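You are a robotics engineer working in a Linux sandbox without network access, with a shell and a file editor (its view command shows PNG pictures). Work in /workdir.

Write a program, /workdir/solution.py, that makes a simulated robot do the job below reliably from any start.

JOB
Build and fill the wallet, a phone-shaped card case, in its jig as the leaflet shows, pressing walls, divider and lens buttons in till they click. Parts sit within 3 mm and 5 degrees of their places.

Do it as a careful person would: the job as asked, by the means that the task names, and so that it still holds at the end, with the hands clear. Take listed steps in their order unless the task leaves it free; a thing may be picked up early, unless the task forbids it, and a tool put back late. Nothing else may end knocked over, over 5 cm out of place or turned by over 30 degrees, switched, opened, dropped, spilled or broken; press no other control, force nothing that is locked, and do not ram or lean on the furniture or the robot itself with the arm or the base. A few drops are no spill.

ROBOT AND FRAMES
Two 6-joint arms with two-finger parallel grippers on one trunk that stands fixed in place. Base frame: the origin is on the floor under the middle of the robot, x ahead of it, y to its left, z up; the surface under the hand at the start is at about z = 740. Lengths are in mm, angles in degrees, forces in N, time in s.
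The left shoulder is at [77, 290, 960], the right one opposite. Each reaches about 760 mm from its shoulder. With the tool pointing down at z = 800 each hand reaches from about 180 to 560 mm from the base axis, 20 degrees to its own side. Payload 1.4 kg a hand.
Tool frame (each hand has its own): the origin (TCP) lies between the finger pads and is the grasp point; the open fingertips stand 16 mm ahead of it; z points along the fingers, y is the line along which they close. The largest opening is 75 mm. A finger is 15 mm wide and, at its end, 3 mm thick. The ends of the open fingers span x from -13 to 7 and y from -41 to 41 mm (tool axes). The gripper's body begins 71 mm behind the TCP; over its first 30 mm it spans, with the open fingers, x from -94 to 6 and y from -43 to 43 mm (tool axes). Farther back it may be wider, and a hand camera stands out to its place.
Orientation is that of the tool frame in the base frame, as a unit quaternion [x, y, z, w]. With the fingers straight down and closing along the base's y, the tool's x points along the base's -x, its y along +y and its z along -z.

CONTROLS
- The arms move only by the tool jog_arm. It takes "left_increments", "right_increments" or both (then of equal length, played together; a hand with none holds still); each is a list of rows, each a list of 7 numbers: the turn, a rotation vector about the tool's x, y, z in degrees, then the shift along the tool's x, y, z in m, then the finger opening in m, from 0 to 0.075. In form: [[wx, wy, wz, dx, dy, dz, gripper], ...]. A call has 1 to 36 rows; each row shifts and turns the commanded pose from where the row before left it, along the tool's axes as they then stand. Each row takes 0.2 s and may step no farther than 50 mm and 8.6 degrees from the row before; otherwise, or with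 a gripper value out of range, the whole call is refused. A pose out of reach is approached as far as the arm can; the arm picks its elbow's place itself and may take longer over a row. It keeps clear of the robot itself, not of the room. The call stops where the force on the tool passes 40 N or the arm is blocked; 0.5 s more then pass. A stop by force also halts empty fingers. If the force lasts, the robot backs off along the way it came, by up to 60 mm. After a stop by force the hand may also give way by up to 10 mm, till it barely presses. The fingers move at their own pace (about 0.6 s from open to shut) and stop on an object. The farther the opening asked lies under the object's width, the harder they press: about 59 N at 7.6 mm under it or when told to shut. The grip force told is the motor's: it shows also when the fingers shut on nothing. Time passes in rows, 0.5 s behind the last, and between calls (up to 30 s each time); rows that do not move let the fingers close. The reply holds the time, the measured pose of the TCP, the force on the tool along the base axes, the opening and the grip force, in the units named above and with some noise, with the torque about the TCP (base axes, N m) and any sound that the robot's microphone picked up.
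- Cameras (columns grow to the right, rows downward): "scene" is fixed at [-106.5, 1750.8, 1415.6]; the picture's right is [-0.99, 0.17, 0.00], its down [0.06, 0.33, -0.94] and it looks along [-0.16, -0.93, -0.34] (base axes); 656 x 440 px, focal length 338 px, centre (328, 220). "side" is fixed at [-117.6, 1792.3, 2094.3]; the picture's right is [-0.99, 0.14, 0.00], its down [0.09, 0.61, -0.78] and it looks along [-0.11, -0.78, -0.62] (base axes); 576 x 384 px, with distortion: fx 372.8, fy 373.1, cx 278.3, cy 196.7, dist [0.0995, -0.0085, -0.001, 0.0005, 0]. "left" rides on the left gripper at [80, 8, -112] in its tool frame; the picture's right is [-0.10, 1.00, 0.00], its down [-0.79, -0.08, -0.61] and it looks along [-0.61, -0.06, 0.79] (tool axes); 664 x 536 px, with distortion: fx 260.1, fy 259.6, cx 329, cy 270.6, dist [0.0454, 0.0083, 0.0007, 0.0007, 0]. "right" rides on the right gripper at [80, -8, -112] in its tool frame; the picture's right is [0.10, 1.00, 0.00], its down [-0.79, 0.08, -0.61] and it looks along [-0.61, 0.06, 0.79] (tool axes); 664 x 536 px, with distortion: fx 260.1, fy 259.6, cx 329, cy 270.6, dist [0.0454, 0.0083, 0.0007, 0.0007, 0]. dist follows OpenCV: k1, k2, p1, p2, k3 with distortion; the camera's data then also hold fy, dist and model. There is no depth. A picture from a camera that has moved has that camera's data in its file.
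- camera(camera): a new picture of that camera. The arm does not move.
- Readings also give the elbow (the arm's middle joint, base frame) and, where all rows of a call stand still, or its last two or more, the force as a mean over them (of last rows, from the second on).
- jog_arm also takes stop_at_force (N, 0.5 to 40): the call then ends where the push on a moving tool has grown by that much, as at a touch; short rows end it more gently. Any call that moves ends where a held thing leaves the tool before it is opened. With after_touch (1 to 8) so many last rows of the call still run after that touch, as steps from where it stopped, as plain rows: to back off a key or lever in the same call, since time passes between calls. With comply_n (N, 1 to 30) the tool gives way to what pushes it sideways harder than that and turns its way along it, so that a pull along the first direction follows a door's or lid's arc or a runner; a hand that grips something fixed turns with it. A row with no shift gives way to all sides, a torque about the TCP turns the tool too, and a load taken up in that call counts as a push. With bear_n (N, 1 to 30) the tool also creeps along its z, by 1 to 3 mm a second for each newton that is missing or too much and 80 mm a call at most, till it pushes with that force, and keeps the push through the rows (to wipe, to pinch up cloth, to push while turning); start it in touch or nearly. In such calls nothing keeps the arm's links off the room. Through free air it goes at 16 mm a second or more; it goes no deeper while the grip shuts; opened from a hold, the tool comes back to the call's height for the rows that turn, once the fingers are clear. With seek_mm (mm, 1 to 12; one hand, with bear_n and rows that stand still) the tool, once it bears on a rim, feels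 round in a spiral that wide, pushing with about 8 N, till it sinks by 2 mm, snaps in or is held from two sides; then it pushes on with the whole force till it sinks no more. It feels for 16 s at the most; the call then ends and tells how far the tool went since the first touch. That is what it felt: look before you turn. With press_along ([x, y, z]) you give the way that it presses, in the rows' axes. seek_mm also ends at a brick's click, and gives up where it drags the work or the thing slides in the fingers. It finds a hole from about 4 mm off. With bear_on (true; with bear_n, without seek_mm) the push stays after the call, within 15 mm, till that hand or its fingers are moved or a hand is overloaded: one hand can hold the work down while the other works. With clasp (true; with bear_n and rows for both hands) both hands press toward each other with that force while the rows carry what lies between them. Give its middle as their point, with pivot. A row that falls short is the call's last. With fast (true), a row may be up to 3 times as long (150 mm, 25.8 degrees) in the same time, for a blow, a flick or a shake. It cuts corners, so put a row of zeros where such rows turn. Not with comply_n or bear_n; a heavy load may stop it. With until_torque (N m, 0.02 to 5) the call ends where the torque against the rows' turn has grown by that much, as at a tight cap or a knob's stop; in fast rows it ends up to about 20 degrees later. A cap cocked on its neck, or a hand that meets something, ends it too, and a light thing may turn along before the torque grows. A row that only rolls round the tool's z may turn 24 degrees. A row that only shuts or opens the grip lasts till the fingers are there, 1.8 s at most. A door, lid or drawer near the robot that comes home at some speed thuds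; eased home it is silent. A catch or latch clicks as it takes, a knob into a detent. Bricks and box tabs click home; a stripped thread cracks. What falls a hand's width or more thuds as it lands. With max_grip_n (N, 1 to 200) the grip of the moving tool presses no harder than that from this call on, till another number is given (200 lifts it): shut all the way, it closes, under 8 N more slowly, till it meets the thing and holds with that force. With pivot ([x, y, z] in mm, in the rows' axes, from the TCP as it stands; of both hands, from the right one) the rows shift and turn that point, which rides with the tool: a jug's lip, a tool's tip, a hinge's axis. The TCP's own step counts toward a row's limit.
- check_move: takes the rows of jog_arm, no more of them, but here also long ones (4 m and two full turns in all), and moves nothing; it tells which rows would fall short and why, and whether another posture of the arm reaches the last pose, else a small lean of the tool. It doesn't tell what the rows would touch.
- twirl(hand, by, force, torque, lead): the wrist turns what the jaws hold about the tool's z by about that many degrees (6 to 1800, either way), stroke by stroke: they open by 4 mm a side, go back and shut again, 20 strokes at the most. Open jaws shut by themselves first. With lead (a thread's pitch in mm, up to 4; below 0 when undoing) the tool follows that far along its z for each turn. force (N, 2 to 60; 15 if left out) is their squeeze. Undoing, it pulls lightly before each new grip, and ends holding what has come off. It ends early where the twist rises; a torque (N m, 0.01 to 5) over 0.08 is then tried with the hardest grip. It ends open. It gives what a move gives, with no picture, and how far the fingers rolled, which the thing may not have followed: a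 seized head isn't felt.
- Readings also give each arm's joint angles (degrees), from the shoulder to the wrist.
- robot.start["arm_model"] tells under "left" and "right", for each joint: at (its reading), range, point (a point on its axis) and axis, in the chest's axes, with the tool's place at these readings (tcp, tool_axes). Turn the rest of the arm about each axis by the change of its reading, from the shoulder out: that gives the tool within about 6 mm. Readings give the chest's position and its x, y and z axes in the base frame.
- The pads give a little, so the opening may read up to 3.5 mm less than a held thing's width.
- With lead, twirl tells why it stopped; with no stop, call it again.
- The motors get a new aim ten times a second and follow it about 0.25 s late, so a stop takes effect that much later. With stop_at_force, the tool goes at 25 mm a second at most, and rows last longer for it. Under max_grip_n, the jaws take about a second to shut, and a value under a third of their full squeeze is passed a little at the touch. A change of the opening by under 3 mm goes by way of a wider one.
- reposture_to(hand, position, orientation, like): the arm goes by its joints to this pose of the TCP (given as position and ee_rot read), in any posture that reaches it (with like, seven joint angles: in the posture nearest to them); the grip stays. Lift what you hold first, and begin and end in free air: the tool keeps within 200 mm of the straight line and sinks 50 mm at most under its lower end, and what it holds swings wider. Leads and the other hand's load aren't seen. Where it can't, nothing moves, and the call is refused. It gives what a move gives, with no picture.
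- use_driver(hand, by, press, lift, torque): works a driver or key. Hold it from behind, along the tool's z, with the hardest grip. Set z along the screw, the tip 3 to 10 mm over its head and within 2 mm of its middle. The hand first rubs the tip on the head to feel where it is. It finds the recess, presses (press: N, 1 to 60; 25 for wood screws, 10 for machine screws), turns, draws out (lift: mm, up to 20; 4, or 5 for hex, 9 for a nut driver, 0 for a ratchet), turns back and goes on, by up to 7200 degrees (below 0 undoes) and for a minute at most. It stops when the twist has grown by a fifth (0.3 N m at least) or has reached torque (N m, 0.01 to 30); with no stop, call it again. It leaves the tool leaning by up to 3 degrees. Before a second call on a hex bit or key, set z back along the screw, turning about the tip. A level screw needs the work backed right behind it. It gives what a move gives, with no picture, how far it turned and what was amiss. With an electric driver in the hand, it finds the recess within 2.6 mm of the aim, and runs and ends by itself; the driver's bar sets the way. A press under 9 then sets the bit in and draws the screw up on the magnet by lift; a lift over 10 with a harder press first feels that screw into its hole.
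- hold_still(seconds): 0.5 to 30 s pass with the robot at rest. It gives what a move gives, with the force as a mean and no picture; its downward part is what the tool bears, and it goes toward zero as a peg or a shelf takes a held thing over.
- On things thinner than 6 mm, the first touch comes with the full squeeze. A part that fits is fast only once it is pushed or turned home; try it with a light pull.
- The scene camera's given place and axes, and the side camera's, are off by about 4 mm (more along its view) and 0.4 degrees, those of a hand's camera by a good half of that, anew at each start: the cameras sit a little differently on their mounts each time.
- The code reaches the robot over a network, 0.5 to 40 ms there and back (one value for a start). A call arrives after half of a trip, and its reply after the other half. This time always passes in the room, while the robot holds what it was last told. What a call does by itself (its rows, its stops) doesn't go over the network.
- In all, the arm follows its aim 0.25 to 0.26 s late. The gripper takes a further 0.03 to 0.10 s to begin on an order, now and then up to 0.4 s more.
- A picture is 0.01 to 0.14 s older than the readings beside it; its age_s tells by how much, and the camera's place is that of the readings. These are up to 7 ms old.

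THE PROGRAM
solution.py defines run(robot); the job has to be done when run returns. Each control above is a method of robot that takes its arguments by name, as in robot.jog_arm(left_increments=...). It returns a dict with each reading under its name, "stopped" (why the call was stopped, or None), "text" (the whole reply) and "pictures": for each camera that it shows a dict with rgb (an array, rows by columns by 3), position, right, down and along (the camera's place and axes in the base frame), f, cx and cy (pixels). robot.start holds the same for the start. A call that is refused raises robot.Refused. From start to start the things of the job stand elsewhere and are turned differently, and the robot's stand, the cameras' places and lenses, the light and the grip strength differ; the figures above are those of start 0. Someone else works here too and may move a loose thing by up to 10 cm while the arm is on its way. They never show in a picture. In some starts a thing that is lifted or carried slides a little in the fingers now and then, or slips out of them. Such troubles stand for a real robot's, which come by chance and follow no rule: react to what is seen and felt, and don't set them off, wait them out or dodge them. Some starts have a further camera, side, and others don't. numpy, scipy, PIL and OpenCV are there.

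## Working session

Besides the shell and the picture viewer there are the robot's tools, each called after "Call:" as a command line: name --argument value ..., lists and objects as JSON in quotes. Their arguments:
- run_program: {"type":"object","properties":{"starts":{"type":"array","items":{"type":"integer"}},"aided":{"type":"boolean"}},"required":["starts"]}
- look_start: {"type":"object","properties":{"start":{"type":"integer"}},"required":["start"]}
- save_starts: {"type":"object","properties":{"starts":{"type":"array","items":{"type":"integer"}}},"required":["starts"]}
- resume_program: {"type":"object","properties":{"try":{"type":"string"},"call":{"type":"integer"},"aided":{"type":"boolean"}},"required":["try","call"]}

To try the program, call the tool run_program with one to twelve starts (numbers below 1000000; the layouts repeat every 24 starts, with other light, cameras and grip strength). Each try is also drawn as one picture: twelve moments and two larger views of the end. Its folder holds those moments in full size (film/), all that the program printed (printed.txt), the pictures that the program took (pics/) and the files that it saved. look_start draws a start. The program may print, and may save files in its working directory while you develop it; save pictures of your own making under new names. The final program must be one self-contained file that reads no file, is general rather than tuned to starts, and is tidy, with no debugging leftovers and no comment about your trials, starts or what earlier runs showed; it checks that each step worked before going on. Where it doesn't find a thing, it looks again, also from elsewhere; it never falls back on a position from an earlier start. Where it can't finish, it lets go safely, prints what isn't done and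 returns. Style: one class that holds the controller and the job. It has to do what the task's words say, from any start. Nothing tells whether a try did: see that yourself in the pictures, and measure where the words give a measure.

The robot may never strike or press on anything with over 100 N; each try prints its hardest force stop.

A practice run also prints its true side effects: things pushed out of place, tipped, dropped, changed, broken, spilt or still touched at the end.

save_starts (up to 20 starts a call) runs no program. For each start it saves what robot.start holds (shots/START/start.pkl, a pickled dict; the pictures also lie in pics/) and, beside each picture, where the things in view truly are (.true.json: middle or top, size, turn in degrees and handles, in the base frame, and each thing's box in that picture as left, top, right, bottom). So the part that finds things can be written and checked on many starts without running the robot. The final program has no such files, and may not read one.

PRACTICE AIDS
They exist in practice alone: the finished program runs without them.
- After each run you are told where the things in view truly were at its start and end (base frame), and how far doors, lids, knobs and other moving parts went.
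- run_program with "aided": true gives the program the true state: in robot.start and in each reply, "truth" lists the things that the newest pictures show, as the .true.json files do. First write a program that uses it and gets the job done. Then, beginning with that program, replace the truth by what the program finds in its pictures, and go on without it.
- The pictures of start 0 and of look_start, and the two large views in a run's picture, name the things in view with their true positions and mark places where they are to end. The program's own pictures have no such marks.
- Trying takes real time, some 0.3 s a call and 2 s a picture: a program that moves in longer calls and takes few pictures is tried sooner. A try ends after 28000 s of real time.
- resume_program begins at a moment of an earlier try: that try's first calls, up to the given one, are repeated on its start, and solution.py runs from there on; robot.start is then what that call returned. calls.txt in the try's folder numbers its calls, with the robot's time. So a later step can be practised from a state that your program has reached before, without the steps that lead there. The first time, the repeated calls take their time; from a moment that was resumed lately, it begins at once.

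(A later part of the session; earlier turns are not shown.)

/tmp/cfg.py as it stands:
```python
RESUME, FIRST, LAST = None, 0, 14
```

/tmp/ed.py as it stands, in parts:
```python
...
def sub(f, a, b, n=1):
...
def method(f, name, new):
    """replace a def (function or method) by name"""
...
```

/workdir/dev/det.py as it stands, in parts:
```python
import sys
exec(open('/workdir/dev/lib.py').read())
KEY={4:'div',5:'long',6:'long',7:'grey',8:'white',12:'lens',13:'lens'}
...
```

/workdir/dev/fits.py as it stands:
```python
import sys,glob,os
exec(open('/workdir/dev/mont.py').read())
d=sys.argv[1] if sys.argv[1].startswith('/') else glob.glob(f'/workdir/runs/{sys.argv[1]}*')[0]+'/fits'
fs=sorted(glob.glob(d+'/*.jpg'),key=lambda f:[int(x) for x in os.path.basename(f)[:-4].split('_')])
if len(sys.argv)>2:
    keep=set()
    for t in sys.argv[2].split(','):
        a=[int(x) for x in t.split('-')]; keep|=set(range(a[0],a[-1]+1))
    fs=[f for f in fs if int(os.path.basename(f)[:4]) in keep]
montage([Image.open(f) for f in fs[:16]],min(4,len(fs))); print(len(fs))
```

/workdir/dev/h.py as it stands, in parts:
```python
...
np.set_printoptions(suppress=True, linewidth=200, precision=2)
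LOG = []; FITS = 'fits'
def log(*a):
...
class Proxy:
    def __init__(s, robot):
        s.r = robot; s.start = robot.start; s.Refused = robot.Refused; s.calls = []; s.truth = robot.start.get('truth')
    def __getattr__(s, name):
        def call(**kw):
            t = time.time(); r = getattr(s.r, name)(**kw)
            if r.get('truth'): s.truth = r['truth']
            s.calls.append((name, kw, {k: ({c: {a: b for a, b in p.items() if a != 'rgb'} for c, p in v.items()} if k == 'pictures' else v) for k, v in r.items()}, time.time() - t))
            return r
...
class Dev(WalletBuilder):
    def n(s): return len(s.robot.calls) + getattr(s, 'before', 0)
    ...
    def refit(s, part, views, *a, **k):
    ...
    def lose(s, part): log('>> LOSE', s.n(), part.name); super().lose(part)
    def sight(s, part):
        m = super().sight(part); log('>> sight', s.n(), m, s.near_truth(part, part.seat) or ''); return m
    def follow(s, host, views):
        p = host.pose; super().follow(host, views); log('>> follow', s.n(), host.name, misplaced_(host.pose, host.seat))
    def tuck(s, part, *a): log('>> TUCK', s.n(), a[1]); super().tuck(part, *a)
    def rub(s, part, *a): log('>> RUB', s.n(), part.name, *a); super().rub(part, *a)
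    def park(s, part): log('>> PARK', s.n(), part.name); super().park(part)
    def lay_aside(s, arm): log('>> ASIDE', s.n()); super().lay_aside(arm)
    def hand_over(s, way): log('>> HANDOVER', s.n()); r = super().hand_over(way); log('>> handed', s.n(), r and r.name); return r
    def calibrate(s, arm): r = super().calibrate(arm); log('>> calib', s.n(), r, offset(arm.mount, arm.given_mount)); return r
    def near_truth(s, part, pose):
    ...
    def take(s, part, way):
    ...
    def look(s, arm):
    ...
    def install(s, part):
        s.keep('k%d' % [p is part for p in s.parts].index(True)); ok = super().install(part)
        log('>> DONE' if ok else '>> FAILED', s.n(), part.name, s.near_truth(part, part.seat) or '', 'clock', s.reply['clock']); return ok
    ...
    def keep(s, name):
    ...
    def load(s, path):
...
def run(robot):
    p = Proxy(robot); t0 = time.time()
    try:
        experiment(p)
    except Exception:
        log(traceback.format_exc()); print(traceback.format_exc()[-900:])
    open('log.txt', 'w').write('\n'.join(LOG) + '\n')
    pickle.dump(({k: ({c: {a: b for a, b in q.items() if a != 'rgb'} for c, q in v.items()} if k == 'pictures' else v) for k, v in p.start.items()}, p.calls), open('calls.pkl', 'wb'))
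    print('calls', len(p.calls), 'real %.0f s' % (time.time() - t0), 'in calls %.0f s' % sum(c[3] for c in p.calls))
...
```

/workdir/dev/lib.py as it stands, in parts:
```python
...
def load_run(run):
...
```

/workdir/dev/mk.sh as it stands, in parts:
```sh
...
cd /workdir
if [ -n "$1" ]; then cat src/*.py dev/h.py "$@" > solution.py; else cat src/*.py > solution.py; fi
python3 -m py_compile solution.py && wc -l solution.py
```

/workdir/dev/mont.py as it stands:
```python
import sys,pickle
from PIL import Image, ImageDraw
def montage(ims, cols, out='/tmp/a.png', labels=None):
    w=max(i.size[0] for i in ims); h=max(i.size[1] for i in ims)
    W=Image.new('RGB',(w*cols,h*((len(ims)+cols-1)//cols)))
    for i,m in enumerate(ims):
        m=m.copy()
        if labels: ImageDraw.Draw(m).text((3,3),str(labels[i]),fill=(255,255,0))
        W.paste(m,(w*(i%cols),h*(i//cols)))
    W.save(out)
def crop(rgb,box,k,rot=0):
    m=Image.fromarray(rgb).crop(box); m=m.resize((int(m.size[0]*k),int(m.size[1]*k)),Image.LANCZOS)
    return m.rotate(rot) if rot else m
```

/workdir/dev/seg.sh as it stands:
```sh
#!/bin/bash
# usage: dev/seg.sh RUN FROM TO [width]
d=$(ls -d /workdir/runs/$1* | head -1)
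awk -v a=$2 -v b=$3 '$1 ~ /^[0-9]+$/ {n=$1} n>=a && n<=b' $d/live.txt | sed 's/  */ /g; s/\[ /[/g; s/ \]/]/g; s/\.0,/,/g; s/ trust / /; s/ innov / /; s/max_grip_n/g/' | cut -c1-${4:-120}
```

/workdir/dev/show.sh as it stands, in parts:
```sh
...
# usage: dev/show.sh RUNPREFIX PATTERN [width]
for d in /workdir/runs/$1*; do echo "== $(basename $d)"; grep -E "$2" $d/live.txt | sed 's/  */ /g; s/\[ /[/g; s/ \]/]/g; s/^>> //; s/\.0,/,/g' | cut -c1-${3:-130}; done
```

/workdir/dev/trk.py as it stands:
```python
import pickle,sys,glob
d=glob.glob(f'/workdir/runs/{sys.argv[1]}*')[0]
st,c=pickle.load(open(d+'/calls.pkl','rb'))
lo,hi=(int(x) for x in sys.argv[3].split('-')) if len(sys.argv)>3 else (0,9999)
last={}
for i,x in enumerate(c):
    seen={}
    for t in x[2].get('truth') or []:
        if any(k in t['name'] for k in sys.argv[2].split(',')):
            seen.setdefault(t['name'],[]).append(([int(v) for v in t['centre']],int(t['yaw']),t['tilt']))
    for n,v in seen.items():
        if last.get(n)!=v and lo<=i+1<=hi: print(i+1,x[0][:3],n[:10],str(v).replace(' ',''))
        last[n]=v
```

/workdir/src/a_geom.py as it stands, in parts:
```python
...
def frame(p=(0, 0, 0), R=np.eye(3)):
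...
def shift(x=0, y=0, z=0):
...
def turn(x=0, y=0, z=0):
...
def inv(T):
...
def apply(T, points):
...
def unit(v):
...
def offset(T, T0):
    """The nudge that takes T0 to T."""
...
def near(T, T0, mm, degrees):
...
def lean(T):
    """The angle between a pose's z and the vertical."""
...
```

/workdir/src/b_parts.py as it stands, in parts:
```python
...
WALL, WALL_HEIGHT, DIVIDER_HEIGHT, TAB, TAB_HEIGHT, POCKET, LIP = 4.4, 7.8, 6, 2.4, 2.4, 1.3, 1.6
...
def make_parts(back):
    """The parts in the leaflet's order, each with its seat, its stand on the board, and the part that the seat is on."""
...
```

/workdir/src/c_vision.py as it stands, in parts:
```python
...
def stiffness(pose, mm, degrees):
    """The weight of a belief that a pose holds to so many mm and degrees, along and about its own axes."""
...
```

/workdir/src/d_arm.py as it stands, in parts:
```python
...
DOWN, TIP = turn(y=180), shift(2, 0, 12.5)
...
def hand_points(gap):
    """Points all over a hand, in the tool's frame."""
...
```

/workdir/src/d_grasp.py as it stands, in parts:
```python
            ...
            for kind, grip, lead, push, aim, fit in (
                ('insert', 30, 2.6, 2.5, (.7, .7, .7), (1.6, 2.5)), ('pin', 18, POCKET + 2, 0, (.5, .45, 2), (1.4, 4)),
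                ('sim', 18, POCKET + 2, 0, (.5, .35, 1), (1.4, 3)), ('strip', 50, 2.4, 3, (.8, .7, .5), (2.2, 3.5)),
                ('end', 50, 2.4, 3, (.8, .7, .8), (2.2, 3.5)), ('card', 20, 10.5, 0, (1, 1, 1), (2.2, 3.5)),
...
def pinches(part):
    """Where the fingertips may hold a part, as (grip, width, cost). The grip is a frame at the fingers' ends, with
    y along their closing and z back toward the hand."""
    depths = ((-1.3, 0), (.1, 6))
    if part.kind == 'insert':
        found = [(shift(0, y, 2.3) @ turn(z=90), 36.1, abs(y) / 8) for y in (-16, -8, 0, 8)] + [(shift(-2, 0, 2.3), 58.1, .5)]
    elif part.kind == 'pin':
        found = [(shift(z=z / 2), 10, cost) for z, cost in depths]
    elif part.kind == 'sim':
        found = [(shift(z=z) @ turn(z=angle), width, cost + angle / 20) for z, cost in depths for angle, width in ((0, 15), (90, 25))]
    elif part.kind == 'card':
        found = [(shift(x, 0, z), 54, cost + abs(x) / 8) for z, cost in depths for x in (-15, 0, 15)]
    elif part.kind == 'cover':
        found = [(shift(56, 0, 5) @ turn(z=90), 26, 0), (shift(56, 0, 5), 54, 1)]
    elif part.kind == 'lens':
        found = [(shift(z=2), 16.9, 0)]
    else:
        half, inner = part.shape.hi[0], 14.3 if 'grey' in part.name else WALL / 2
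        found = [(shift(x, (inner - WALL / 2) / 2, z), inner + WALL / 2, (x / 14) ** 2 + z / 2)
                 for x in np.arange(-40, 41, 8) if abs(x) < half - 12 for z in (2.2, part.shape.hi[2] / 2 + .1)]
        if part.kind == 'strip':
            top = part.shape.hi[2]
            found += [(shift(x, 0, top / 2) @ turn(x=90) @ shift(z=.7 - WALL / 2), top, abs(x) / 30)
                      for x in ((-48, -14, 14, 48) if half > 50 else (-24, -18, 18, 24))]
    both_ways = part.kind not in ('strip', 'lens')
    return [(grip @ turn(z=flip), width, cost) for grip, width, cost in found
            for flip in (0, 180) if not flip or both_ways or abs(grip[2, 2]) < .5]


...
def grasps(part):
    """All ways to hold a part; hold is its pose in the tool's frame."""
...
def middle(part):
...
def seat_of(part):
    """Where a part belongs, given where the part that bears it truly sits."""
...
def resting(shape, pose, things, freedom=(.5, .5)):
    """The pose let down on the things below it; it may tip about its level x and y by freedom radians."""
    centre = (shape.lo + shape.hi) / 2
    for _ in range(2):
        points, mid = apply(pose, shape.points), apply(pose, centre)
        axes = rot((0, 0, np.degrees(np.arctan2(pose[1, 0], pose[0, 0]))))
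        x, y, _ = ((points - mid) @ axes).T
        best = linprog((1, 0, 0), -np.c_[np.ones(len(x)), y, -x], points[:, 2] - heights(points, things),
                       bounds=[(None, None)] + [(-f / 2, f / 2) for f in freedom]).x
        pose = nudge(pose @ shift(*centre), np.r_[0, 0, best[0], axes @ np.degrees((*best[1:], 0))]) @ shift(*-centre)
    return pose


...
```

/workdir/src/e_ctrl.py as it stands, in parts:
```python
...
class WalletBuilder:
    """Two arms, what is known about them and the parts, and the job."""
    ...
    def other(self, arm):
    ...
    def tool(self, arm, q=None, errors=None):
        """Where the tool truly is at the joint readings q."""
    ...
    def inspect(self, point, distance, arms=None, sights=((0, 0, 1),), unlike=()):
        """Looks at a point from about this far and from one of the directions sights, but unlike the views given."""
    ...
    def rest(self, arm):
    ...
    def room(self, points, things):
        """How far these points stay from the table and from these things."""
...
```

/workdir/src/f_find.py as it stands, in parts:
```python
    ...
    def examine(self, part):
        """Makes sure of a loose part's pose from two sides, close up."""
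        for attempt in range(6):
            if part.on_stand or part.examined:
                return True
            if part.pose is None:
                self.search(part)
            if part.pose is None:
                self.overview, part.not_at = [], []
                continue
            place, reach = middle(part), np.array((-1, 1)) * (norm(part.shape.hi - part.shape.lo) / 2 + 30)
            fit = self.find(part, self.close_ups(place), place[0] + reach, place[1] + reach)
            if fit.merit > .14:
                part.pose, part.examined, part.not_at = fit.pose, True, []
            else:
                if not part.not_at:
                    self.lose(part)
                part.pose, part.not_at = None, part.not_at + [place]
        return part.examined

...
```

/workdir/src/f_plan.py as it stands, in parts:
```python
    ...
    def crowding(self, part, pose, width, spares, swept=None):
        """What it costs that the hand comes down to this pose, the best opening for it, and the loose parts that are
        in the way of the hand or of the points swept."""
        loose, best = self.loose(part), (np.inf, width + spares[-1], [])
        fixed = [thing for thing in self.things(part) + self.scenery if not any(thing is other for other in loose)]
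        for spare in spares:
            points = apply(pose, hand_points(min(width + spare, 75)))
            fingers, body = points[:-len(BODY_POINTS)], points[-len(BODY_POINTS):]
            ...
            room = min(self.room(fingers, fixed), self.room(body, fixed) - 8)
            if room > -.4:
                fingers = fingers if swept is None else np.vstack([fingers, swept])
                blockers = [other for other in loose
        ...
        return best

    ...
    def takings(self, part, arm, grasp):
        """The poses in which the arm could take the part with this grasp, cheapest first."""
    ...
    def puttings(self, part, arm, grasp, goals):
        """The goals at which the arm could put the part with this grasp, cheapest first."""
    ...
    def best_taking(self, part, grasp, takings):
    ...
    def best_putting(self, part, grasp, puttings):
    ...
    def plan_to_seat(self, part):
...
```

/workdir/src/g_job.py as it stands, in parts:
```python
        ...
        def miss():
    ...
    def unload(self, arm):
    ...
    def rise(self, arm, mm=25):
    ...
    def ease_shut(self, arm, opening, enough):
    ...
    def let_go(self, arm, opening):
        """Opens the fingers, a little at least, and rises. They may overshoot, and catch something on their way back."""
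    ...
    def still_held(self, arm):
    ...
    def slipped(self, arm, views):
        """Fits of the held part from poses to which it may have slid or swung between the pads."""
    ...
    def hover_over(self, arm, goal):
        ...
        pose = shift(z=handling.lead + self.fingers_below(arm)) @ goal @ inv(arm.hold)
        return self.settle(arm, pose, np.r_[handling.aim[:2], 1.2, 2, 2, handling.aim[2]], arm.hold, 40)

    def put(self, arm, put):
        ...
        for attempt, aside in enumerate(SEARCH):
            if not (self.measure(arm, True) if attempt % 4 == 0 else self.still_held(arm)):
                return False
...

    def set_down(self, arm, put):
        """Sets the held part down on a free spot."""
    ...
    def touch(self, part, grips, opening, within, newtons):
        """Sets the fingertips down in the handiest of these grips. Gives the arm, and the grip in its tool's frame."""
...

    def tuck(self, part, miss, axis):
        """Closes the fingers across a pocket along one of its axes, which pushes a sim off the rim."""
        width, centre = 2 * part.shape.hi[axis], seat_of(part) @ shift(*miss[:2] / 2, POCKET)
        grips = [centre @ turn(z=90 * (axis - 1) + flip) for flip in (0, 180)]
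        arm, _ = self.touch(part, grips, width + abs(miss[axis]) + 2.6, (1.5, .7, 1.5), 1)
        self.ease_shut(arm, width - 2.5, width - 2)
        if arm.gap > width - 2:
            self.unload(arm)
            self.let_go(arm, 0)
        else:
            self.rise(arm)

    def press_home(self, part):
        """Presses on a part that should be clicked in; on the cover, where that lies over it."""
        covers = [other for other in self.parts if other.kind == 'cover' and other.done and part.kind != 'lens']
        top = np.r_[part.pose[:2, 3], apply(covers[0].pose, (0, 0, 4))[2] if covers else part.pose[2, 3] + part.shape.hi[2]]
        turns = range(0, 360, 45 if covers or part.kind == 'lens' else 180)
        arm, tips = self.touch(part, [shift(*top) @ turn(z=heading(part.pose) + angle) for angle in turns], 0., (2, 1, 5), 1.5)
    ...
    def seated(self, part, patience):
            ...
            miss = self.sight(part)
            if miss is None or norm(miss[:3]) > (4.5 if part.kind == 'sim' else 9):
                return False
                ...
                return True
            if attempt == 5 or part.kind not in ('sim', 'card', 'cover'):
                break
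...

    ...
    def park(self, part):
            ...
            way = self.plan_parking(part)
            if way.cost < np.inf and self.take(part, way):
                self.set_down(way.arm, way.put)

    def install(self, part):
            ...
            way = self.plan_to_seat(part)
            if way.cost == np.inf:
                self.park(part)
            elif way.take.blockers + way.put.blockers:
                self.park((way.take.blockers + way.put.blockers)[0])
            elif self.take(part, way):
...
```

```bash
cd /workdir && cat >> dev/lib.py <<'EOF'
def state(path):
    w=WalletBuilder.__new__(WalletBuilder); d,n=pickle.load(open('/workdir/runs/'+path+'.pkl','rb')); w.__dict__.update(d)
    for p, q in zip(w.parts, make_parts(w.back)): p.shape, p.seat = q.shape, q.seat
    return w
EOF
cat > /tmp/t.py <<'EOF'
exec(open('/workdir/dev/lib.py').read())
w=state('028_start7/k1'); p=w.parts[1]; p.pose=shift(3,-21,753.4)@turn(z=-1); p.on_stand=False
for q in w.parts: print(q.name, None if q.pose is None else middle(q).round(), end='; ')
arm=w.arms[1]
for g in grasps(p):
    if g.grip[2,3]<0: continue
    t=w.takings(p,arm,g); u=w.puttings(p,arm,g,[seat_of(p)])
    if t and u:
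        pts=apply(t[0][1],hand_points(g.width+13))
        print(g.width, round(lean(g.hand@DOWN)), round(t[0][0],1), w.best_taking(p,g,t).cost, w.best_putting(p,g,u).cost, [round(w.room(pts,[x]),1) for x in (w.board,w.back,w.parts[0])])
print(w.plan_to_seat(p).cost)
EOF
python3 /tmp/t.py | head -30
```

```text
insert [ 55.  -1. 754.]; red sim [  3. -21. 754.]; green sim [  0. -88. 756.]; eject pin [ 57. -88. 757.]; divider [-306.  -32.  753.]; far long wall [-102. -113.  753.]; near long wall [-91.  12. 756.]; grey end wall [-201.   -7.  757.]; white end wall [-290.   58.  753.]; yellow card [250. -92. 756.]; purple card [250. -12. 756.]; cover [203.  80. 761.]; far lens [293. 162. 746.]; near lens [-146.  -77.  755.]; 15 37 7.5 11.21313116103456 5.1582624796402445 [np.float64(4.5), np.float64(0.1), np.float64(7.4)]
15 30 6.7 10.437939952970563 4.0498556313749425 [np.float64(4.5), np.float64(0.1), np.float64(11.4)]
15 23 6.8 10.527140645917697 3.286646695346149 [np.float64(4.5), np.float64(0.1), np.float64(13.5)]
15 15 8.6 12.301461750360254 2.902514461731558 [np.float64(4.5), np.float64(0.1), np.float64(13.5)]
15 8 4.0 7.707956142876867 3.916266493767993 [np.float64(4.5), np.float64(0.1), np.float64(13.5)]
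15 0 2.8 6.46615572090051 2.8586238762462712 [np.float64(4.5), np.float64(0.1), np.float64(13.5)]
15 8 2.4 6.112302317539023 2.548222410765585 [np.float64(4.5), np.float64(0.1), np.float64(13.5)]
15 15 2.5 6.229182068185841 2.6820083667317163 [np.float64(4.5), np.float64(0.1), np.float64(13.5)]
15 23 3.0 6.724591654651164 3.186710448317496 [np.float64(4.5), np.float64(0.1), np.float64(13.5)]
15 30 3.9 7.559970515881446 4.029289733161263 [np.float64(4.5), np.float64(0.1), np.float64(13.5)]
15 38 5.0 8.714561452296165 5.191049242248725 [np.float64(4.5), np.float64(0.1), np.float64(13.5)]
15 45 6.5 10.17635060217036 6.660936042670274 [np.float64(4.5), np.float64(0.1), np.float64(13.5)]
25 0 3.3 6.984283035420056 4.246998690423438 [np.float64(4.5), np.float64(0.1), np.float64(11.0)]
25 8 2.5 6.18476635928629 2.7077986469013577 [np.float64(4.5), np.float64(0.1), np.float64(11.2)]
25 15 2.5 6.160649182078389 2.5380630626866916 [np.float64(4.5), np.float64(0.1), np.float64(11.2)]
25 23 2.9 6.593495285234697 2.9171793220960622 [np.float64(4.5), np.float64(0.1), np.float64(11.1)]
25 30 3.7 7.395341342979425 3.693602994876975 [np.float64(4.5), np.float64(0.1), np.float64(11.0)]
25 38 4.8 8.52943389273264 4.813942054747996 [np.float64(4.5), np.float64(0.1), np.float64(10.8)]
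25 45 6.3 9.977833045479104 6.254457367090508 [np.float64(4.5), np.float64(0.1), np.float64(10.7)]
14.660524728304608
```

```bash
cd /workdir && cat > /tmp/p.py <<'EOF'
exec(open('/workdir/dev/ed.py').read())
G='src/g_job.py'
sub('src/d_grasp.py', """    centre = (shape.lo + shape.hi) / 2
    for _ in range(2):
        points, mid = apply(pose, shape.points), apply(pose, centre)""", """    centre, skin = (shape.lo + shape.hi) / 2, shape.points
    skin = np.vstack([skin, skin * (1, 1, 0)]) if shape.hi[2] < 1.2 else skin
    for _ in range(2):
        points, mid = apply(pose, skin), apply(pose, centre)""")
sub('src/f_plan.py', "if room > -.4:", "if room > -1.2:")
sub('src/f_find.py', "if fit.merit > .14:", "if fit.merit > (.14 if part.kind == 'lens' else .3):")
method(G, 'measure', '''
    def measure(self, arm, watched=False, doubtful=False):
        """Finds how the part lies in the fingers; False if it is gone. The hand's own camera can't tell a slide along
        its view. If watched, the other hand's camera looks for one; a small one counts only where the hold is doubtful."""
        part, views = arm.held, []
        if not self.still_held(arm):
            return False
        if watched:
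            sights = [unit(self.tool(arm)[:3, 1] * side + (0, 0, .9)) for side in (-1, 1)]
            views = [self.inspect(middle(part), 190, [self.other(arm)], sights)]
        views = [view for view in views if view and view.trust > .4] + [self.look(arm)]
        axes, reaches = frame(R=self.tool(arm)[:3, :3]), (4, 3, 2, 1.5, 1.2, 1.2)
        fit = free = self.refit(part, views[-1:], stiffness(axes, (1.5, .4, .15), (.7, .4, .7)), reaches)
        if len(views) > 1:
            free = self.refit(part, views, stiffness(axes, (1.5, .4, 1.5), (.7, 3, .7)), reaches)
        if free.share < .45:
            free = max([free] + self.slipped(arm, views), key=lambda f: f.share - .15 * (f is not free))
        if free.share > .4 and (doubtful or not near(free.pose @ arm.grasp.grip, fit.pose @ arm.grasp.grip, 2.8, 2.5)):
            fit = free
        if fit.share > .4:
            part.pose, arm.hold = fit.pose, inv(self.tool(arm)) @ fit.pose
        self.rest(self.other(arm))
        return self.still_held(arm)
''')
sub(G, "self.measure(arm, True) if attempt % 4 == 0", "self.measure(arm, True, attempt > 0) if attempt % 4 == 0")
method(G, 'tuck', '''
    def tuck(self, part, miss, axis):
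        """Closes the fingers across a pocket along one of its axes, which pushes a sim or the pin off the rim. They
        pass over a sim that is in, and stop short of gripping the pin."""
        width, centre = (part.shape.hi - part.shape.lo)[axis], np.r_[miss[:2] / 2, POCKET]
        end = width + .8 if part.kind == 'pin' else width - 2.5
        if part.kind == 'pin':
            centre[axis] = (part.shape.hi + part.shape.lo)[axis] / 2 - .4 * np.sign(miss[axis])
        grips = [seat_of(part) @ shift(*centre) @ turn(z=90 * (axis - 1) + flip) for flip in (0, 180)]
        arm, _ = self.touch(part, grips, max(width + 2 * abs(miss[axis]) + 2, end + 4), (1.5, .5, 1.5), 1)
        self.ease_shut(arm, end, end + .6)
        if arm.squeeze > 3:
            self.unload(arm)
            self.let_go(arm, 0)
        else:
            self.rise(arm)
''')
sub(G, "part.kind not in ('sim', 'card', 'cover'):", "part.kind not in ('sim', 'pin', 'card', 'cover'):")
sub(G, "            if part.kind == 'sim':\n                tucked", "            if part.kind in ('sim', 'pin'):\n                tucked")
sub(G, "(4.5 if part.kind == 'sim' else 9)", "(4.5 if part.kind in ('sim', 'pin') else 9)")
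sub(G, """            if way.cost < np.inf and self.take(part, way):
                self.set_down(way.arm, way.put)""", """            if way.cost == np.inf:
                part.examined = False
            elif self.take(part, way):
                self.set_down(way.arm, way.put)""")
sub('src/d_grasp.py', "POCKET + 2, 0, (.5, .45, 2)", "POCKET + 1.6, 0, (.45, .35, 1.5)")
sub('src/d_grasp.py', "POCKET + 2, 0, (.5, .35, 1)", "POCKET + 1.6, 0, (.5, .35, 1)")
sub(G, "handling.aim[:2], 1.2, 2, 2,", "handling.aim[:2], 1, 2, 2,")
method('dev/h.py', 'measure', '''
    def measure(s, arm, *a):
        h, part = arm.hold, arm.held; ok = super().measure(arm, *a); log('>> measure', s.n(), ok, *a, 'changed', offset(arm.hold @ arm.grasp.grip, h @ arm.grasp.grip))
        return ok
    def close_ups(s, *a):
        s.last_views = None; v = super().close_ups(*a); s.last_views = v; return v
''')
method('dev/h.py', 'sight', '''
    def sight(s, part):
        m = super().sight(part); t = s.near_truth(part, part.seat); log('>> sight', s.n(), m, t or '')
        if part.kind in ('sim', 'pin'):
            vs = [{k: x for k, x in vars(v).items() if k != 'image'} for v in s.last_views]
            pickle.dump((vs, [p is part for p in s.parts].index(True), [p.pose for p in s.parts], s.back.pose, [p.done for p in s.parts], t, m), open('case_%d.pkl' % s.n(), 'wb'))
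        s.last_views = None
        return m
''')
sub('dev/h.py', "        s.keep('k%d' % [p is part for p in s.parts].index(True)); ok", "        s.last_views = None; s.robot.limit = len(s.robot.calls) + CAP; s.keep('k%d' % [p is part for p in s.parts].index(True)); ok")
sub('dev/h.py', "            t = time.time(); r = getattr", "            if len(s.calls) > s.limit: raise RuntimeError('CAP')\n            t = time.time(); r = getattr")
sub('dev/h.py', "s.calls = []; s.truth", "s.calls = []; s.limit = 9999; s.truth")
sub('dev/h.py', "LOG = []; FITS = 'fits'", "LOG = []; FITS = 'fits'; CAP = 260")
sub('dev/h.py', "print(traceback.format_exc()[-900:])", "print(traceback.format_exc()[-300:])")
EOF
python3 /tmp/p.py && dev/mk.sh dev/full.py /tmp/cfg.py && cat > dev/res.sh <<'EOF'
#!/bin/bash
# usage: dev/res.sh RUN [from] : compact story of a run
for d in /workdir/runs/$1*; do echo "== $(basename $d)"; grep -E "took.*False|>> +at |sight|DONE|FAIL|RUB|TUCK|LOSE|PARK|ASIDE|HANDOVER|handed|Error|pop|PRESS" $d/live.txt | python3 -c "
import sys,re
out=[]
for l in sys.stdin:
    l=re.sub(r'\s+',' ',l).strip().replace('>> ','').replace('[ ','[').replace(' ]',']').replace('.0,',',').replace('.0]',']')
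    if 'heard' in l: l=l.split()[0]+' '+l[l.index('heard')+7:].upper()
    elif l.startswith('at'): l='at['+' '.join('%.1f'%float(x) for x in re.findall(r'-?\d+\.?\d*',l)[:3])+']'
    elif l.startswith('sight') and 'None' not in l:
        v=re.findall(r'-?\d+\.?\d*',l); l='sight%s[%s %s %s %.1f]t%s'%(v[0],v[1],v[2],v[3],float(v[6]),v[-1] if len(v)>7 else '')
    elif l.startswith(('DONE','FAILED')): l=re.sub(r' \(.*| clock.*','',l)+'\n'
    out.append(l)
print(' '.join(out).replace('\n ','\n').strip()[:${2:-3000}])
"; done
EOF
chmod +x dev/res.sh; dev/res.sh 028_start7
```

```text
2049 solution.py
== 028_start7
took 46 False gap 49.2 at[0.9 -0.5 -2.2] sight82[0.64 -0.27 0.14 -0.2]t0 DONE 82 insert
LOSE 97 red sim PARK 108 red sim PARK 108 red sim PARK 108 red sim PARK 108 red sim PARK 108 red sim PARK 108 red sim PARK 108 red sim PARK 108 red sim PARK 108 red sim FAILED 108 red sim
```

Call:
run_program --starts '[7,5]' --aided true

```text
start 7: the program ran to its end; ended at 2351 s after 1139 calls; force stops 0; side effects: wl lens1 is still touched; picture: runs/029_start7/film.png
truly, at the start (base frame, mm): sim pocket insert middle [559.0, -45.0, 759.0], turned 0.0 degrees; red sim card middle [387.0, 10.0, 756.0], turned -90.0 degrees; green sim card middle [387.0, -45.0, 756.0], turned -90.0 degrees; orange eject pin middle [387.0, -103.0, 757.0], turned -90.0 degrees; yellow travel card middle [383.0, -295.0, 756.0], turned -90.0 degrees; purple travel card middle [463.0, -295.0, 756.0], turned -90.0 degrees; blue wallet cover middle [555.0, -248.0, 761.0], turned -90.0 degrees; long wall strip middle [487.0, 46.0, 756.0], turned -170.0 degrees; long wall strip middle [363.0, 57.0, 753.0], turned -171.0 degrees; white end wall middle [533.0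, 245.0, 753.0], turned 94.0 degrees; grey end wall middle [468.0, 156.0, 757.0], turned -118.0 degrees; divider strip middle [443.0, 261.0, 753.0], turned -90.0 degrees; black lens button middle [637.0, -338.0, 745.0], turned -137.0 degrees; black lens button middle [398.0, 101.0, 754.0], turned 147.0 degrees; slotted wallet back middle [475.0, -45.0, 751.0], turned -90.0 degrees; wallet parts board middle [475.0, -45.0, 748.0], turned -90.0 degrees
truly, at the end (base frame, mm): sim pocket insert middle [475.0, -99.0, 754.0], turned -90.0 degrees; red sim card middle [491.0, -99.0, 756.0], turned -90.0 degrees; green sim card middle [472.0, -98.0, 756.0], turned -90.0 degrees; yellow travel card middle [475.0, -28.0, 754.0], turned -90.0 degrees; purple travel card middle [475.0, -28.0, 755.0], turned -90.0 degrees; blue wallet cover middle [476.0, -45.0, 764.0], turned -90.0 degrees; long wall strip middle [441.0, -45.0, 756.0], turned 90.0 degrees; long wall strip middle [510.0, -45.0, 756.0], turned -90.0 degrees; white end wall middle [475.0, -112.0, 756.0], turned -90.0 degrees; grey end wall middle [476.0, 22.0, 756.0], turned -90.0 degrees; divider strip middle [475.0, -76.0, 755.0], turned -90.0 degrees; black lens button middle [487.0, -101.0, 771.0], turned -106.0 degrees; black lens button middle [463.0, -101.0, 771.0], turned 117.0 degrees; wallet parts board middle [475.0, -45.0, 748.0], turned -90.0 degrees; slotted wallet back middle [475.0, -45.0, 751.0], turned -90.0 degrees; wallet leaflet middle [741.0, -33.0, 873.0], turned -92.0 degrees
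options))
              ~~~~~~~~~~~~~~~~~~^^^^^^^^^^^^^^^^^^^^^^^^^^^^^^^^^^^^^^^^^^^^^^^^^^^^^^^^^^^^^^^^^^^^^^^^^^^^^^^^^^^^
  File "solution.py", line 1932, in call
    if len(s.calls) > s.limit: raise RuntimeError('CAP')
                               ^^^^^^^^^^^^^^^^^^^^^^^^^
RuntimeError: CAP

calls 1139 real 2941 s in calls 2560 s

start 5: the program ran to its end; ended at 941 s after 391 calls; force stops 0; side effects: none; picture: runs/029_start5/film.png
truly, at the start (base frame, mm): sim pocket insert middle [459.0, -45.0, 759.0], turned 0.0 degrees; red sim card middle [287.0, 10.0, 756.0], turned -90.0 degrees; green sim card middle [287.0, -45.0, 756.0], turned -90.0 degrees; orange eject pin middle [287.0, -103.0, 757.0], turned -90.0 degrees; yellow travel card middle [283.0, -295.0, 756.0], turned -90.0 degrees; purple travel card middle [363.0, -295.0, 756.0], turned -90.0 degrees; blue wallet cover middle [455.0, -248.0, 761.0], turned -90.0 degrees; long wall strip middle [219.0, 239.0, 750.0], turned -5.0 degrees; long wall strip middle [394.0, 115.0, 757.0], turned -135.0 degrees; white end wall middle [356.0, -53.0, 758.0], turned -85.0 degrees; grey end wall middle [345.0, 245.0, 754.0], turned 138.0 degrees; divider strip middle [204.0, -23.0, 744.0], turned 80.0 degrees; black lens button middle [313.0, 88.0, 754.0], turned 151.0 degrees; black lens button middle [308.0, 49.0, 754.0], turned 68.0 degrees; slotted wallet back middle [375.0, -45.0, 751.0], turned -90.0 degrees; wallet parts board middle [375.0, -45.0, 748.0], turned -90.0 degrees
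truly, at the end (base frame, mm): sim pocket insert middle [374.0, -98.0, 754.0], turned -90.0 degrees; red sim card middle [391.0, -97.0, 756.0], turned -90.0 degrees; green sim card middle [372.0, -97.0, 756.0], turned -90.0 degrees; orange eject pin middle [354.0, -97.0, 757.0], turned -90.0 degrees; yellow travel card middle [283.0, -295.0, 756.0], turned -90.0 degrees; purple travel card middle [363.0, -295.0, 756.0], turned -90.0 degrees; blue wallet cover middle [455.0, -248.0, 761.0], turned -90.0 degrees; long wall strip middle [218.0, 239.0, 750.0], turned -5.0 degrees; long wall strip middle [393.0, 115.0, 757.0], turned -136.0 degrees; white end wall middle [356.0, -51.0, 758.0], turned -86.0 degrees; grey end wall middle [345.0, 245.0, 754.0], turned 138.0 degrees; divider strip middle [204.0, -23.0, 744.0], turned 80.0 degrees; black lens button middle [313.0, 88.0, 754.0], turned 151.0 degrees; black lens button middle [308.0, 49.0, 754.0], turned 68.0 degrees; wallet parts board middle [375.0, -45.0, 748.0], turned -90.0 degrees; slotted wallet back middle [375.0, -45.0, 751.0], turned -90.0 degrees
Not done: divider, far long wall, near long wall, grey end wall, white end wall, yellow card, purple card, cover, far lens, near lens
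calls 391 real 1457 s in calls 1239 s
```

```bash
cd /workdir; dev/res.sh 029
```

```text
== 029_start5
at[1.2 -0.8 -2.3] sight64[-0.27 -0.38 -0.27 0.1]t0 DONE 64 insert
sight116[0.44 -0.4 0.11 0.3]t0 DONE 116 red sim
sight153[0.61 0.23 0.17 2.5]t0 DONE 153 green sim
sight198[-0.33 -0.09 -0.1 -0.5]t0 DONE 198 eject pin
LOSE 206 divider took 206 False gap 17.1 LOSE 218 divider took 218 False gap 17.8 LOSE 230 divider took 230 False gap 17.3 LOSE 238 divider LOSE 268 divider took 268 False gap 17.5 LOSE 280 divider took 280 False gap 17.1 LOSE 288 divider LOSE 342 divider took 342 False gap 17.5 LOSE 354 divider took 354 False gap 17.1 LOSE 366 divider took 366 False gap 17.6 LOSE 378 divider took 378 False gap 17.8 LOSE 390 divider took 390 False gap 17.1 FAILED 390 divider
== 029_start7
at[-0.9 -0.9 -0.5] at[0.8 -1.2 -1.0] sight85[0.49 -1.35 1.35 0.6]t3 at[0.2 -1.1 -1.6] sight123[-0.09 -0.29 0.02 -0.0]t0 DONE 123 insert
sight165[-0.08 -0.42 0.08 0.0]t0 DONE 165 red sim
sight205[-1.08 -0.03 0.24 2.7]t3 TUCK 205 0 sight222[-0.77 -0.53 0. -0.1]t0 TUCK 222 1 sight233[-0.52 -0.37 0.05 0.1]t0 DONE 233 green sim
sight258[-0.41 0.91 0.04 -1.0]t9 TUCK 258 1 sight271[-0.23 -0.63 -0.25 0.9]t0 DONE 271 eject pin
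at[-1.0 0.7 -0.7] DONE 314 divider
DONE 347 far long wall
at[0.6 -1.0 -0.4] DONE 384 near long wall
DONE 421 grey end wall
PARK 425 white end wall at[2.5 1.7 4.7] 489 POP DONE 490 white end wall
PRESS 490 divider PRESS 498 far long wall PRESS 509 near long wall PRESS 517 grey end wall PRESS 526 white end wall sight564[-0.36 -0.17 -0.32 -0.4]t0 DONE 564 yellow card
sight600[-0.15 -0.03 0.13 -0.3]t0 DONE 600 purple card
616 POP at[-0.8 -0.0 -0.1] sight626[-1.02 1.19 -0.45 -0.0]t0 DONE 626 cover
PRESS 626 far long wall PRESS 635 near long wall PRESS 646 grey end wall PRESS 655 white end wall 693 POP, SNAP DONE 697 far lens
PRESS 697 far long wall PRESS 707 near long wall PRESS 715 grey end wall PRESS 724 white end wall PRESS 734 far lens 740 POP PRESS 742 far long wall PRESS 750 near long wall PRESS 758 grey end wall PRESS 767 white end wall sight780[-0.04 0.04 -0.74 0.0]t0 PRESS 780 far lens 787 POP PRESS 789 far long wall PRESS 797 near long wall PRESS 805 grey end wall PRESS 814 white end wall PRESS 823 far lens 829 POP PRESS 831 far long wall PRESS 839 near long wall PRESS 847 grey end wall PRESS 857 white end wall sight870[0.02 -0.07 -0.32 0.0]t0 PRESS 870 far lens 876 POP 909 SNAP, POP DONE 913 near lens
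PRESS 913 far long wall PRESS 921 near long wall PRESS 929 grey end wall PRESS 938 white end wall PRESS 947 far lens 954 POP PRESS 956 near lens PRESS 964 far long wall PRESS 972 near long wall PRESS 982 grey end wall PRESS 992 white end wall sight1005[0. 0.04 -0.34 -0.0]t0 PRESS 1005 far lens 1010 POP sight1017[0.08 -0. -0.19 0.0]t0 PRESS 1017 near lens PRESS 1025 far long wall PRESS 1034 near long wall PRESS 1042 grey end wall PRESS 1051 white end wall PRESS 1060 far lens PRESS 1068 near lens 1074 POP PRESS 1076 far long wall PRESS 1084 near long wall PRESS 1093 grey end wall PRESS 1105 white end wall sight1119[-0.06 -0.01 -0.3 -0.0]t0 PRESS 1119 far lens 1125 POP sight1131[-0.02 -0.01 -0.25 0.0]t0 PRESS 1131 near lens 1139 POP def press_home(s, part): log('PRESS', s.n(), part.name); super().press_home(part) if len(s.calls) > s.limit: raise RuntimeError('CAP') RuntimeError: CAP
```

```bash
cd /workdir && grep -h heard runs/029_start7/live.txt | sed 's/ jog.*heard: /:/' | tr '\n' ' '; echo; dev/seg.sh 029_start7 484 490 110 | grep -v refit;  dev/seg.sh 029_start7 610 620 110 | grep -v refit; dev/seg.sh 029_start7 690 696 110 | grep -v refit; dev/seg.sh 029_start7 737 742 110 | grep -v refit; python3 dev/trk.py 029_start7 cover,wall\ s,end\ w 610-760
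```

```text
311:snap 343:snap 381:snap 417:snap 486:snap 489:pop 533:snap 616:pop 633:snap 693:pop, snap 705:snap 740:pop 748:snap 787:pop 788:snap 829:pop 837:snap 876:pop 877:snap 909:snap, pop 919:snap 954:pop 970:snap 1010:pop 1032:snap 1074:pop 1082:snap 1125:pop 1126:snap 1139:pop 
484 jog r 9 tip [77.57 -0.02 772.86] F [2.9 0.6 -0.2] gap 3.3 50.8 
485 look r 0.63 [0.69 -0.22 -1.34 -0.15 -0.03 -0.12]
 converge True 4 0.49
486 jog r 7 tip [78.69 -3.81 759.52] F [-4.9 -2.5 2.6] gap 3.3 51.2 heard: snap
>> land 481 486 Fz 2.6 clicks 5 0 [0.15 -1.11 -3.69]
487 jog r 4 tip [77.98 -3.99 758.52] F [-1.8 -0.2 7.2] gap 3.3 50.9 
488 jog r 2 tip [78.07 -3.87 760.4] F [-3.7 -1.2 -0.6] gap 3.3 50.8 
489 jog r 1 tip [77.74 -3.47 760.32] F [-1.6 -0.2 -0.4] gap 13.5 0.1 heard: pop
490 jog r 7 tip [77.32 -3.11 785.07] F [0.3 -0.5 -1.] gap 13.5 0.0 
>> DONE 490 white end wall ([474, -113, 756.0], -90, 0) clock 988.0
>> PRESS 490 divider
610 jog r 13 tip [55.85 -0.92 779.56] F [-1.4 -1.1 -0.1] gap 24.9 46.7 
611 jog l 16 tip [-35.85 -6.13 831.78] F [-2.3 1.2 0.1] gap 9.9 0.0 
612 look l 0.59 [-1.48 -0.32 1.04 -0.03 -0. 0.03]
613 look r 0.58 [1.72 -0.35 -1.01 -0.23 -0.19 -0.32]
614 jog l 16 tip [-383.11 -222.82 949.13] F [1.1 -0.3 0.2] gap 9.9 0.1 
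>> measure 614 True True False changed [0.76 -0.05 -0.27 0.12 -0.39 0.24]
615 look r 0.59 [0.05 0.03 0.03 0. 0. -0.01]
>> follow 615 back [0.04 -0.35 0.22]
616 jog r 9 tip [56.14 1.64 770.26] F [2.1 1.9 -0.6] gap 24.9 47.1 heard: pop
617 look r 0.64 [-0.41 -0.29 0.22 -0.01 0.06 0.08]
 converge True 2 0.98
618 jog r 5 tip [55.23 1.37 769.27] F [0.3 -0.3 0.7] gap 24.9 46.9 
>> land 615 618 Fz 0.7 clicks 6 2 [-0.9 -0.45 -0.45]
619 look r 0.63 [0.11 0.4 0.35 0.08 0.02 0.01]
>> at [-0.8 -0.04 -0.08 -0.12 0.02 0.06]
>> follow 619 back [0.18 -0.22 0.2]
620 jog r 2 tip [54.36 1.75 770.45] F [-2.3 -1.4 -1.2] gap 24.9 47.3 
690 jog r 9 tip [53.1 18.47 786.76] F [0.7 0.3 0.2] gap 15.3 32.7 
691 jog r 9 tip [53.32 17.4 787.43] F [-0.1 0.5 -0.2] gap 15.3 32.1 
692 look r 0.60 [-0.87 -0.47 -0.09 -0.03 0.02 0.13]
 converge True 6 0.81
693 jog r 5 tip [54.78 12.25 777.49] F [1.8 0. 1.5] gap 15.3 31.9 heard: pop, snap
>> land 686 693 Fz 1.5 clicks 8 3 [-2.77 0.69 -4.23]
694 jog r 4 tip [54.41 11.63 775.32] F [0.6 -0.2 9.4] gap 15.3 31.9 
695 jog r 2 tip [53.7 13.19 777.78] F [2.2 1.5 1.3] gap 15.3 32.3 
696 jog r 1 tip [54.32 12.87 777.16] F [-1.1 0.1 -0.1] gap 25.5 0.1 
737 jog r 9 tip [55.99 16.57 787.47] F [1. -0.1 0.5] gap 0.0 21.9 
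738 look r 0.48 [-0.86 -0.69 -0.11 0.04 -0.05 0.18]
 converge True 2 0.51
739 jog r 5 tip [56.59 12.37 779.1] F [-3.1 -1.6 2.1] gap 0.0 22.3 
>> land 736 739 Fz 2.1 clicks 9 3 [1.01 0.9 -1.61]
740 jog r 4 tip [55.9 11.62 777.61] F [-1.1 -0.7 7.] gap 0.0 22.1 heard: pop
741 jog r 2 tip [55.25 12.31 779.8] F [-2.1 -0.4 0.7] gap 0.0 22.2 
742 jog r 7 tip [55.5 12.97 804.77] F [3.2 2.2 -1.] gap 0.0 21.8 
>> PRESS 742 far long wall
610 jog blue walle [([473,-47,773],-90,2)]
616 jog blue walle [([475,-45,766],-90,1)]
616 jog long wall  [([441,-45,756],90,0),([510,-45,756],-90,0)]
616 jog white end  [([476,-112,756],-91,0)]
616 jog grey end w [([475,22,756],-90,0)]
618 jog blue walle [([476,-45,765],-90,1)]
618 jog white end  [([476,-112,757],-91,0)]
620 jog blue walle [([476,-45,766],-90,1)]
620 jog white end  [([476,-112,756],-91,0)]
621 jog blue walle [([476,-45,765],-90,0)]
632 jog blue walle [([476,-45,764],-90,0)]
632 jog grey end w [([476,22,756],-90,0)]
633 jog blue walle [([476,-44,764],-90,0)]
634 jog blue walle [([476,-45,765],-90,0)]
634 jog grey end w [([475,22,756],-90,0)]
643 jog blue walle [([476,-45,764],-90,0)]
645 jog blue walle [([476,-45,765],-90,0)]
653 jog blue walle [([476,-45,764],-90,0)]
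654 jog blue walle [([476,-45,765],-90,0)]
664 jog blue walle [([476,-45,764],-90,0)]
665 jog blue walle [([476,-45,765],-90,0)]
693 jog blue walle [([475,-45,765],-91,0)]
693 jog long wall  [([441,-45,756],89,0),([509,-45,756],-90,0)]
693 jog white end  [([474,-112,756],-91,0)]
694 jog blue walle [([475,-45,764],-91,0)]
694 jog long wall  [([441,-45,756],90,0),([509,-45,756],-90,0)]
694 jog white end  [([474,-112,756],-90,0)]
695 jog blue walle [([475,-45,765],-91,0)]
695 jog white end  [([475,-112,756],-90,0)]
704 jog blue walle [([475,-45,764],-91,0)]
706 jog blue walle [([475,-45,765],-91,0)]
713 jog blue walle [([475,-45,764],-91,0)]
714 jog blue walle [([475,-45,765],-91,0)]
722 jog blue walle [([475,-45,764],-91,0)]
723 jog blue walle [([475,-45,765],-91,0)]
732 jog blue walle [([475,-45,764],-91,0)]
733 jog blue walle [([475,-45,765],-91,0)]
740 jog blue walle [([475,-45,764],-91,0)]
741 jog blue walle [([475,-45,765],-91,0)]
747 jog blue walle [([475,-45,764],-91,0)]
749 jog blue walle [([475,-45,765],-91,0)]
756 jog blue walle [([475,-45,764],-91,0)]
757 jog blue walle [([475,-45,765],-91,0)]
```

```bash
cd /workdir && dev/seg.sh 029_start5 198 218 130 | grep -v ' look '; python3 dev/fits.py 029_start5 198-218
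```

```text
 refit insert 2 share 0.78 n 504 moved [0.07 -0.01 -0. -0. 0. -0.07]
>> follow 198 insert [-0.38 -0.63 -0.05]
>> sight 198 [-0.33 -0.09 -0.1 0.1 0.38 -0.46] ([354, -97, 757.0], -90, 0)
>> DONE 198 eject pin ([354, -97, 757.0], -90, 0) clock 424.9
KEEP k4 198
199 jog r 10 tip [-22.26 -133.7 788.52] F [0.4 -0.3 0.6] gap 10.1 0.1 
201 jog r 14 tip [291.79 -128.03 947.17] F [0.3 0.2 -0.2] gap 10.1 0.0 
202 jog l 14 tip [-67.74 -109.7 788.73] F [0.3 -0.5 1.] gap 10.1 0.0 
>> find 203 divider 2 0.81/0.81 lean 1 [-22. -172. 745.] ([204, -23, 744.0], 80, 0)
>> TAKE 203 divider right cost 9.3 open 17 9 grip [0. 0. 2.2] tilt 0 
204 jog l 14 tip [-383.4 -133.37 948.08] F [0.4 -0.5 -0.2] gap 10.1 0.1 
205 jog r 17 tip [-22.56 -174.42 769.59] F [0.7 -0.5 1.1] gap 17.1 0.1 
 refit divider 1 share 0.04 n 3 moved [-0.11 0.02 0. -0. -0. -0.04]
>> LOSE 206 divider
>> took 206 False gap 17.1 
207 jog r 10 tip [-59.86 -131.91 862.92] F [-1.5 -0.7 -0.7] gap 9.7 0.2 
209 jog r 10 tip [75.05 -147.96 868.03] F [0.9 0.3 0.4] gap 9.7 0.1 
>> find 210 divider 2 0.81/0.86 lean 5 [-21. -171. 743.] ([204, -23, 744.0], 80, 0)
211 jog r 9 tip [-6.05 -139.53 790.64] F [0. -0.1 1.4] gap 9.7 0.1 
213 jog r 17 tip [292.67 -130.16 946.96] F [-0.7 0.5 -1.1] gap 9.7 0.0 
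214 jog l 15 tip [-28.88 -95.25 788.58] F [0.2 -0.3 1.2] gap 10.1 0.0 
>> find 215 divider 2 0.80/0.91 lean 4 [-21. -171. 743.] ([204, -23, 744.0], 80, 0)
>> TAKE 215 divider right cost 9.4 open 17 9 grip [0. 0. 2.2] tilt 0 
216 jog l 15 tip [-381.43 -131.19 949.37] F [2.1 0. 0.4] gap 10.1 0.1 
217 jog r 17 tip [-21.55 -172.68 766.66] F [0.2 0.4 1.2] gap 17.8 0.1 
 refit divider 1 share 0.05 n 3 moved [0.08 -0. 0. -0. 0. 0.01]
>> LOSE 218 divider
>> took 218 False gap 17.8 
6
```

View /tmp/a.png

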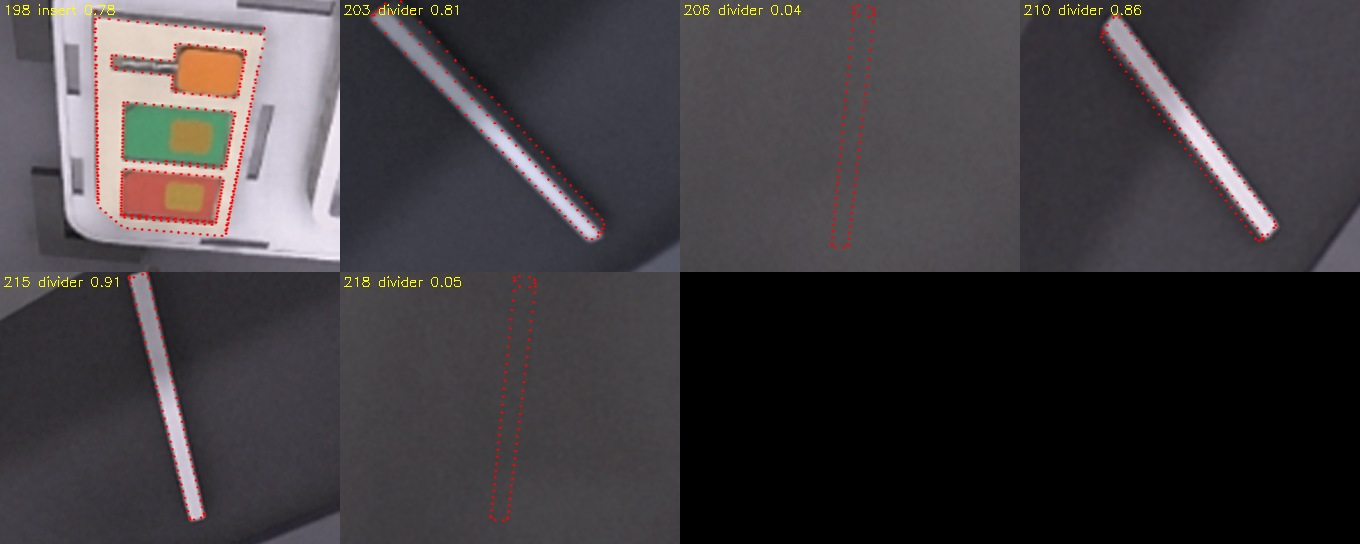

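```bash
cd /workdir && dev/seg.sh 029_start5 205 231 130 | grep ' look ' | head -12; python3 dev/jt.py 029_start5 right 204-206; cat > dev/pic.py <<'EOF'
exec(open('/workdir/dev/lib.py').read())
import sys
d,S,C=load_run(sys.argv[1]); ims=[]
for n in sys.argv[2].split(','):
    c=C[int(n)-1-int(sys.argv[3] if len(sys.argv)>3 else 0)]; im=c[2]['pictures'][c[1]['camera']]['rgb']; ims.append(Image.fromarray(((im/255.)**.7*255).astype(np.uint8)))
montage(ims,min(2,len(ims)))
EOF
python3 dev/pic.py 029_start5 206,218
```

```text
206 look r 0.39 [0. 0. 0. 0. 0. 0.]
208 look r 0.90 [-0.84 1.81 -0.81 0.03 0.13 -0.07]
210 look r 0.74 [0.19 -0.25 1.45 -0.02 0.34 -0.07]
212 look r 0.78 [2.4 0.7 -0.79 -0.06 -0.15 -0.06]
215 look l 0.63 [-0.56 0.46 -1.61 0.11 0.14 -0.03]
218 look r 0.27 [0. 0. 0. 0. 0. 0.]
220 look r 0.90 [-1.01 2.02 -0.48 0.15 0.14 -0.1]
222 look r 0.74 [0.35 -0.43 0.91 -0.08 0.27 -0.04]
224 look r 0.78 [1.52 -0.03 -0.61 -0.04 -0.14 0.03]
227 look l 0.63 [-0.22 0.52 -0.89 0.09 0.06 -0.01]
230 look r 0.21 [0. 0. 0. 0. 0. 0.]
204 jog 442.2 [ -9.16  -7.08  25.78 -18.25   1.14   8.49] [250.4, -333.9, 960.2] [1.5, 0.6, -0.2] 10.1
205 jog 446.3 [ 54.31  28.89  27.73 -54.47   1.91 -65.6 ] [201.1, -25.4, 781.6] [0.7, -0.5, 1.1] 17.1
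206 cam [201.23 -25.16 781.28]
```

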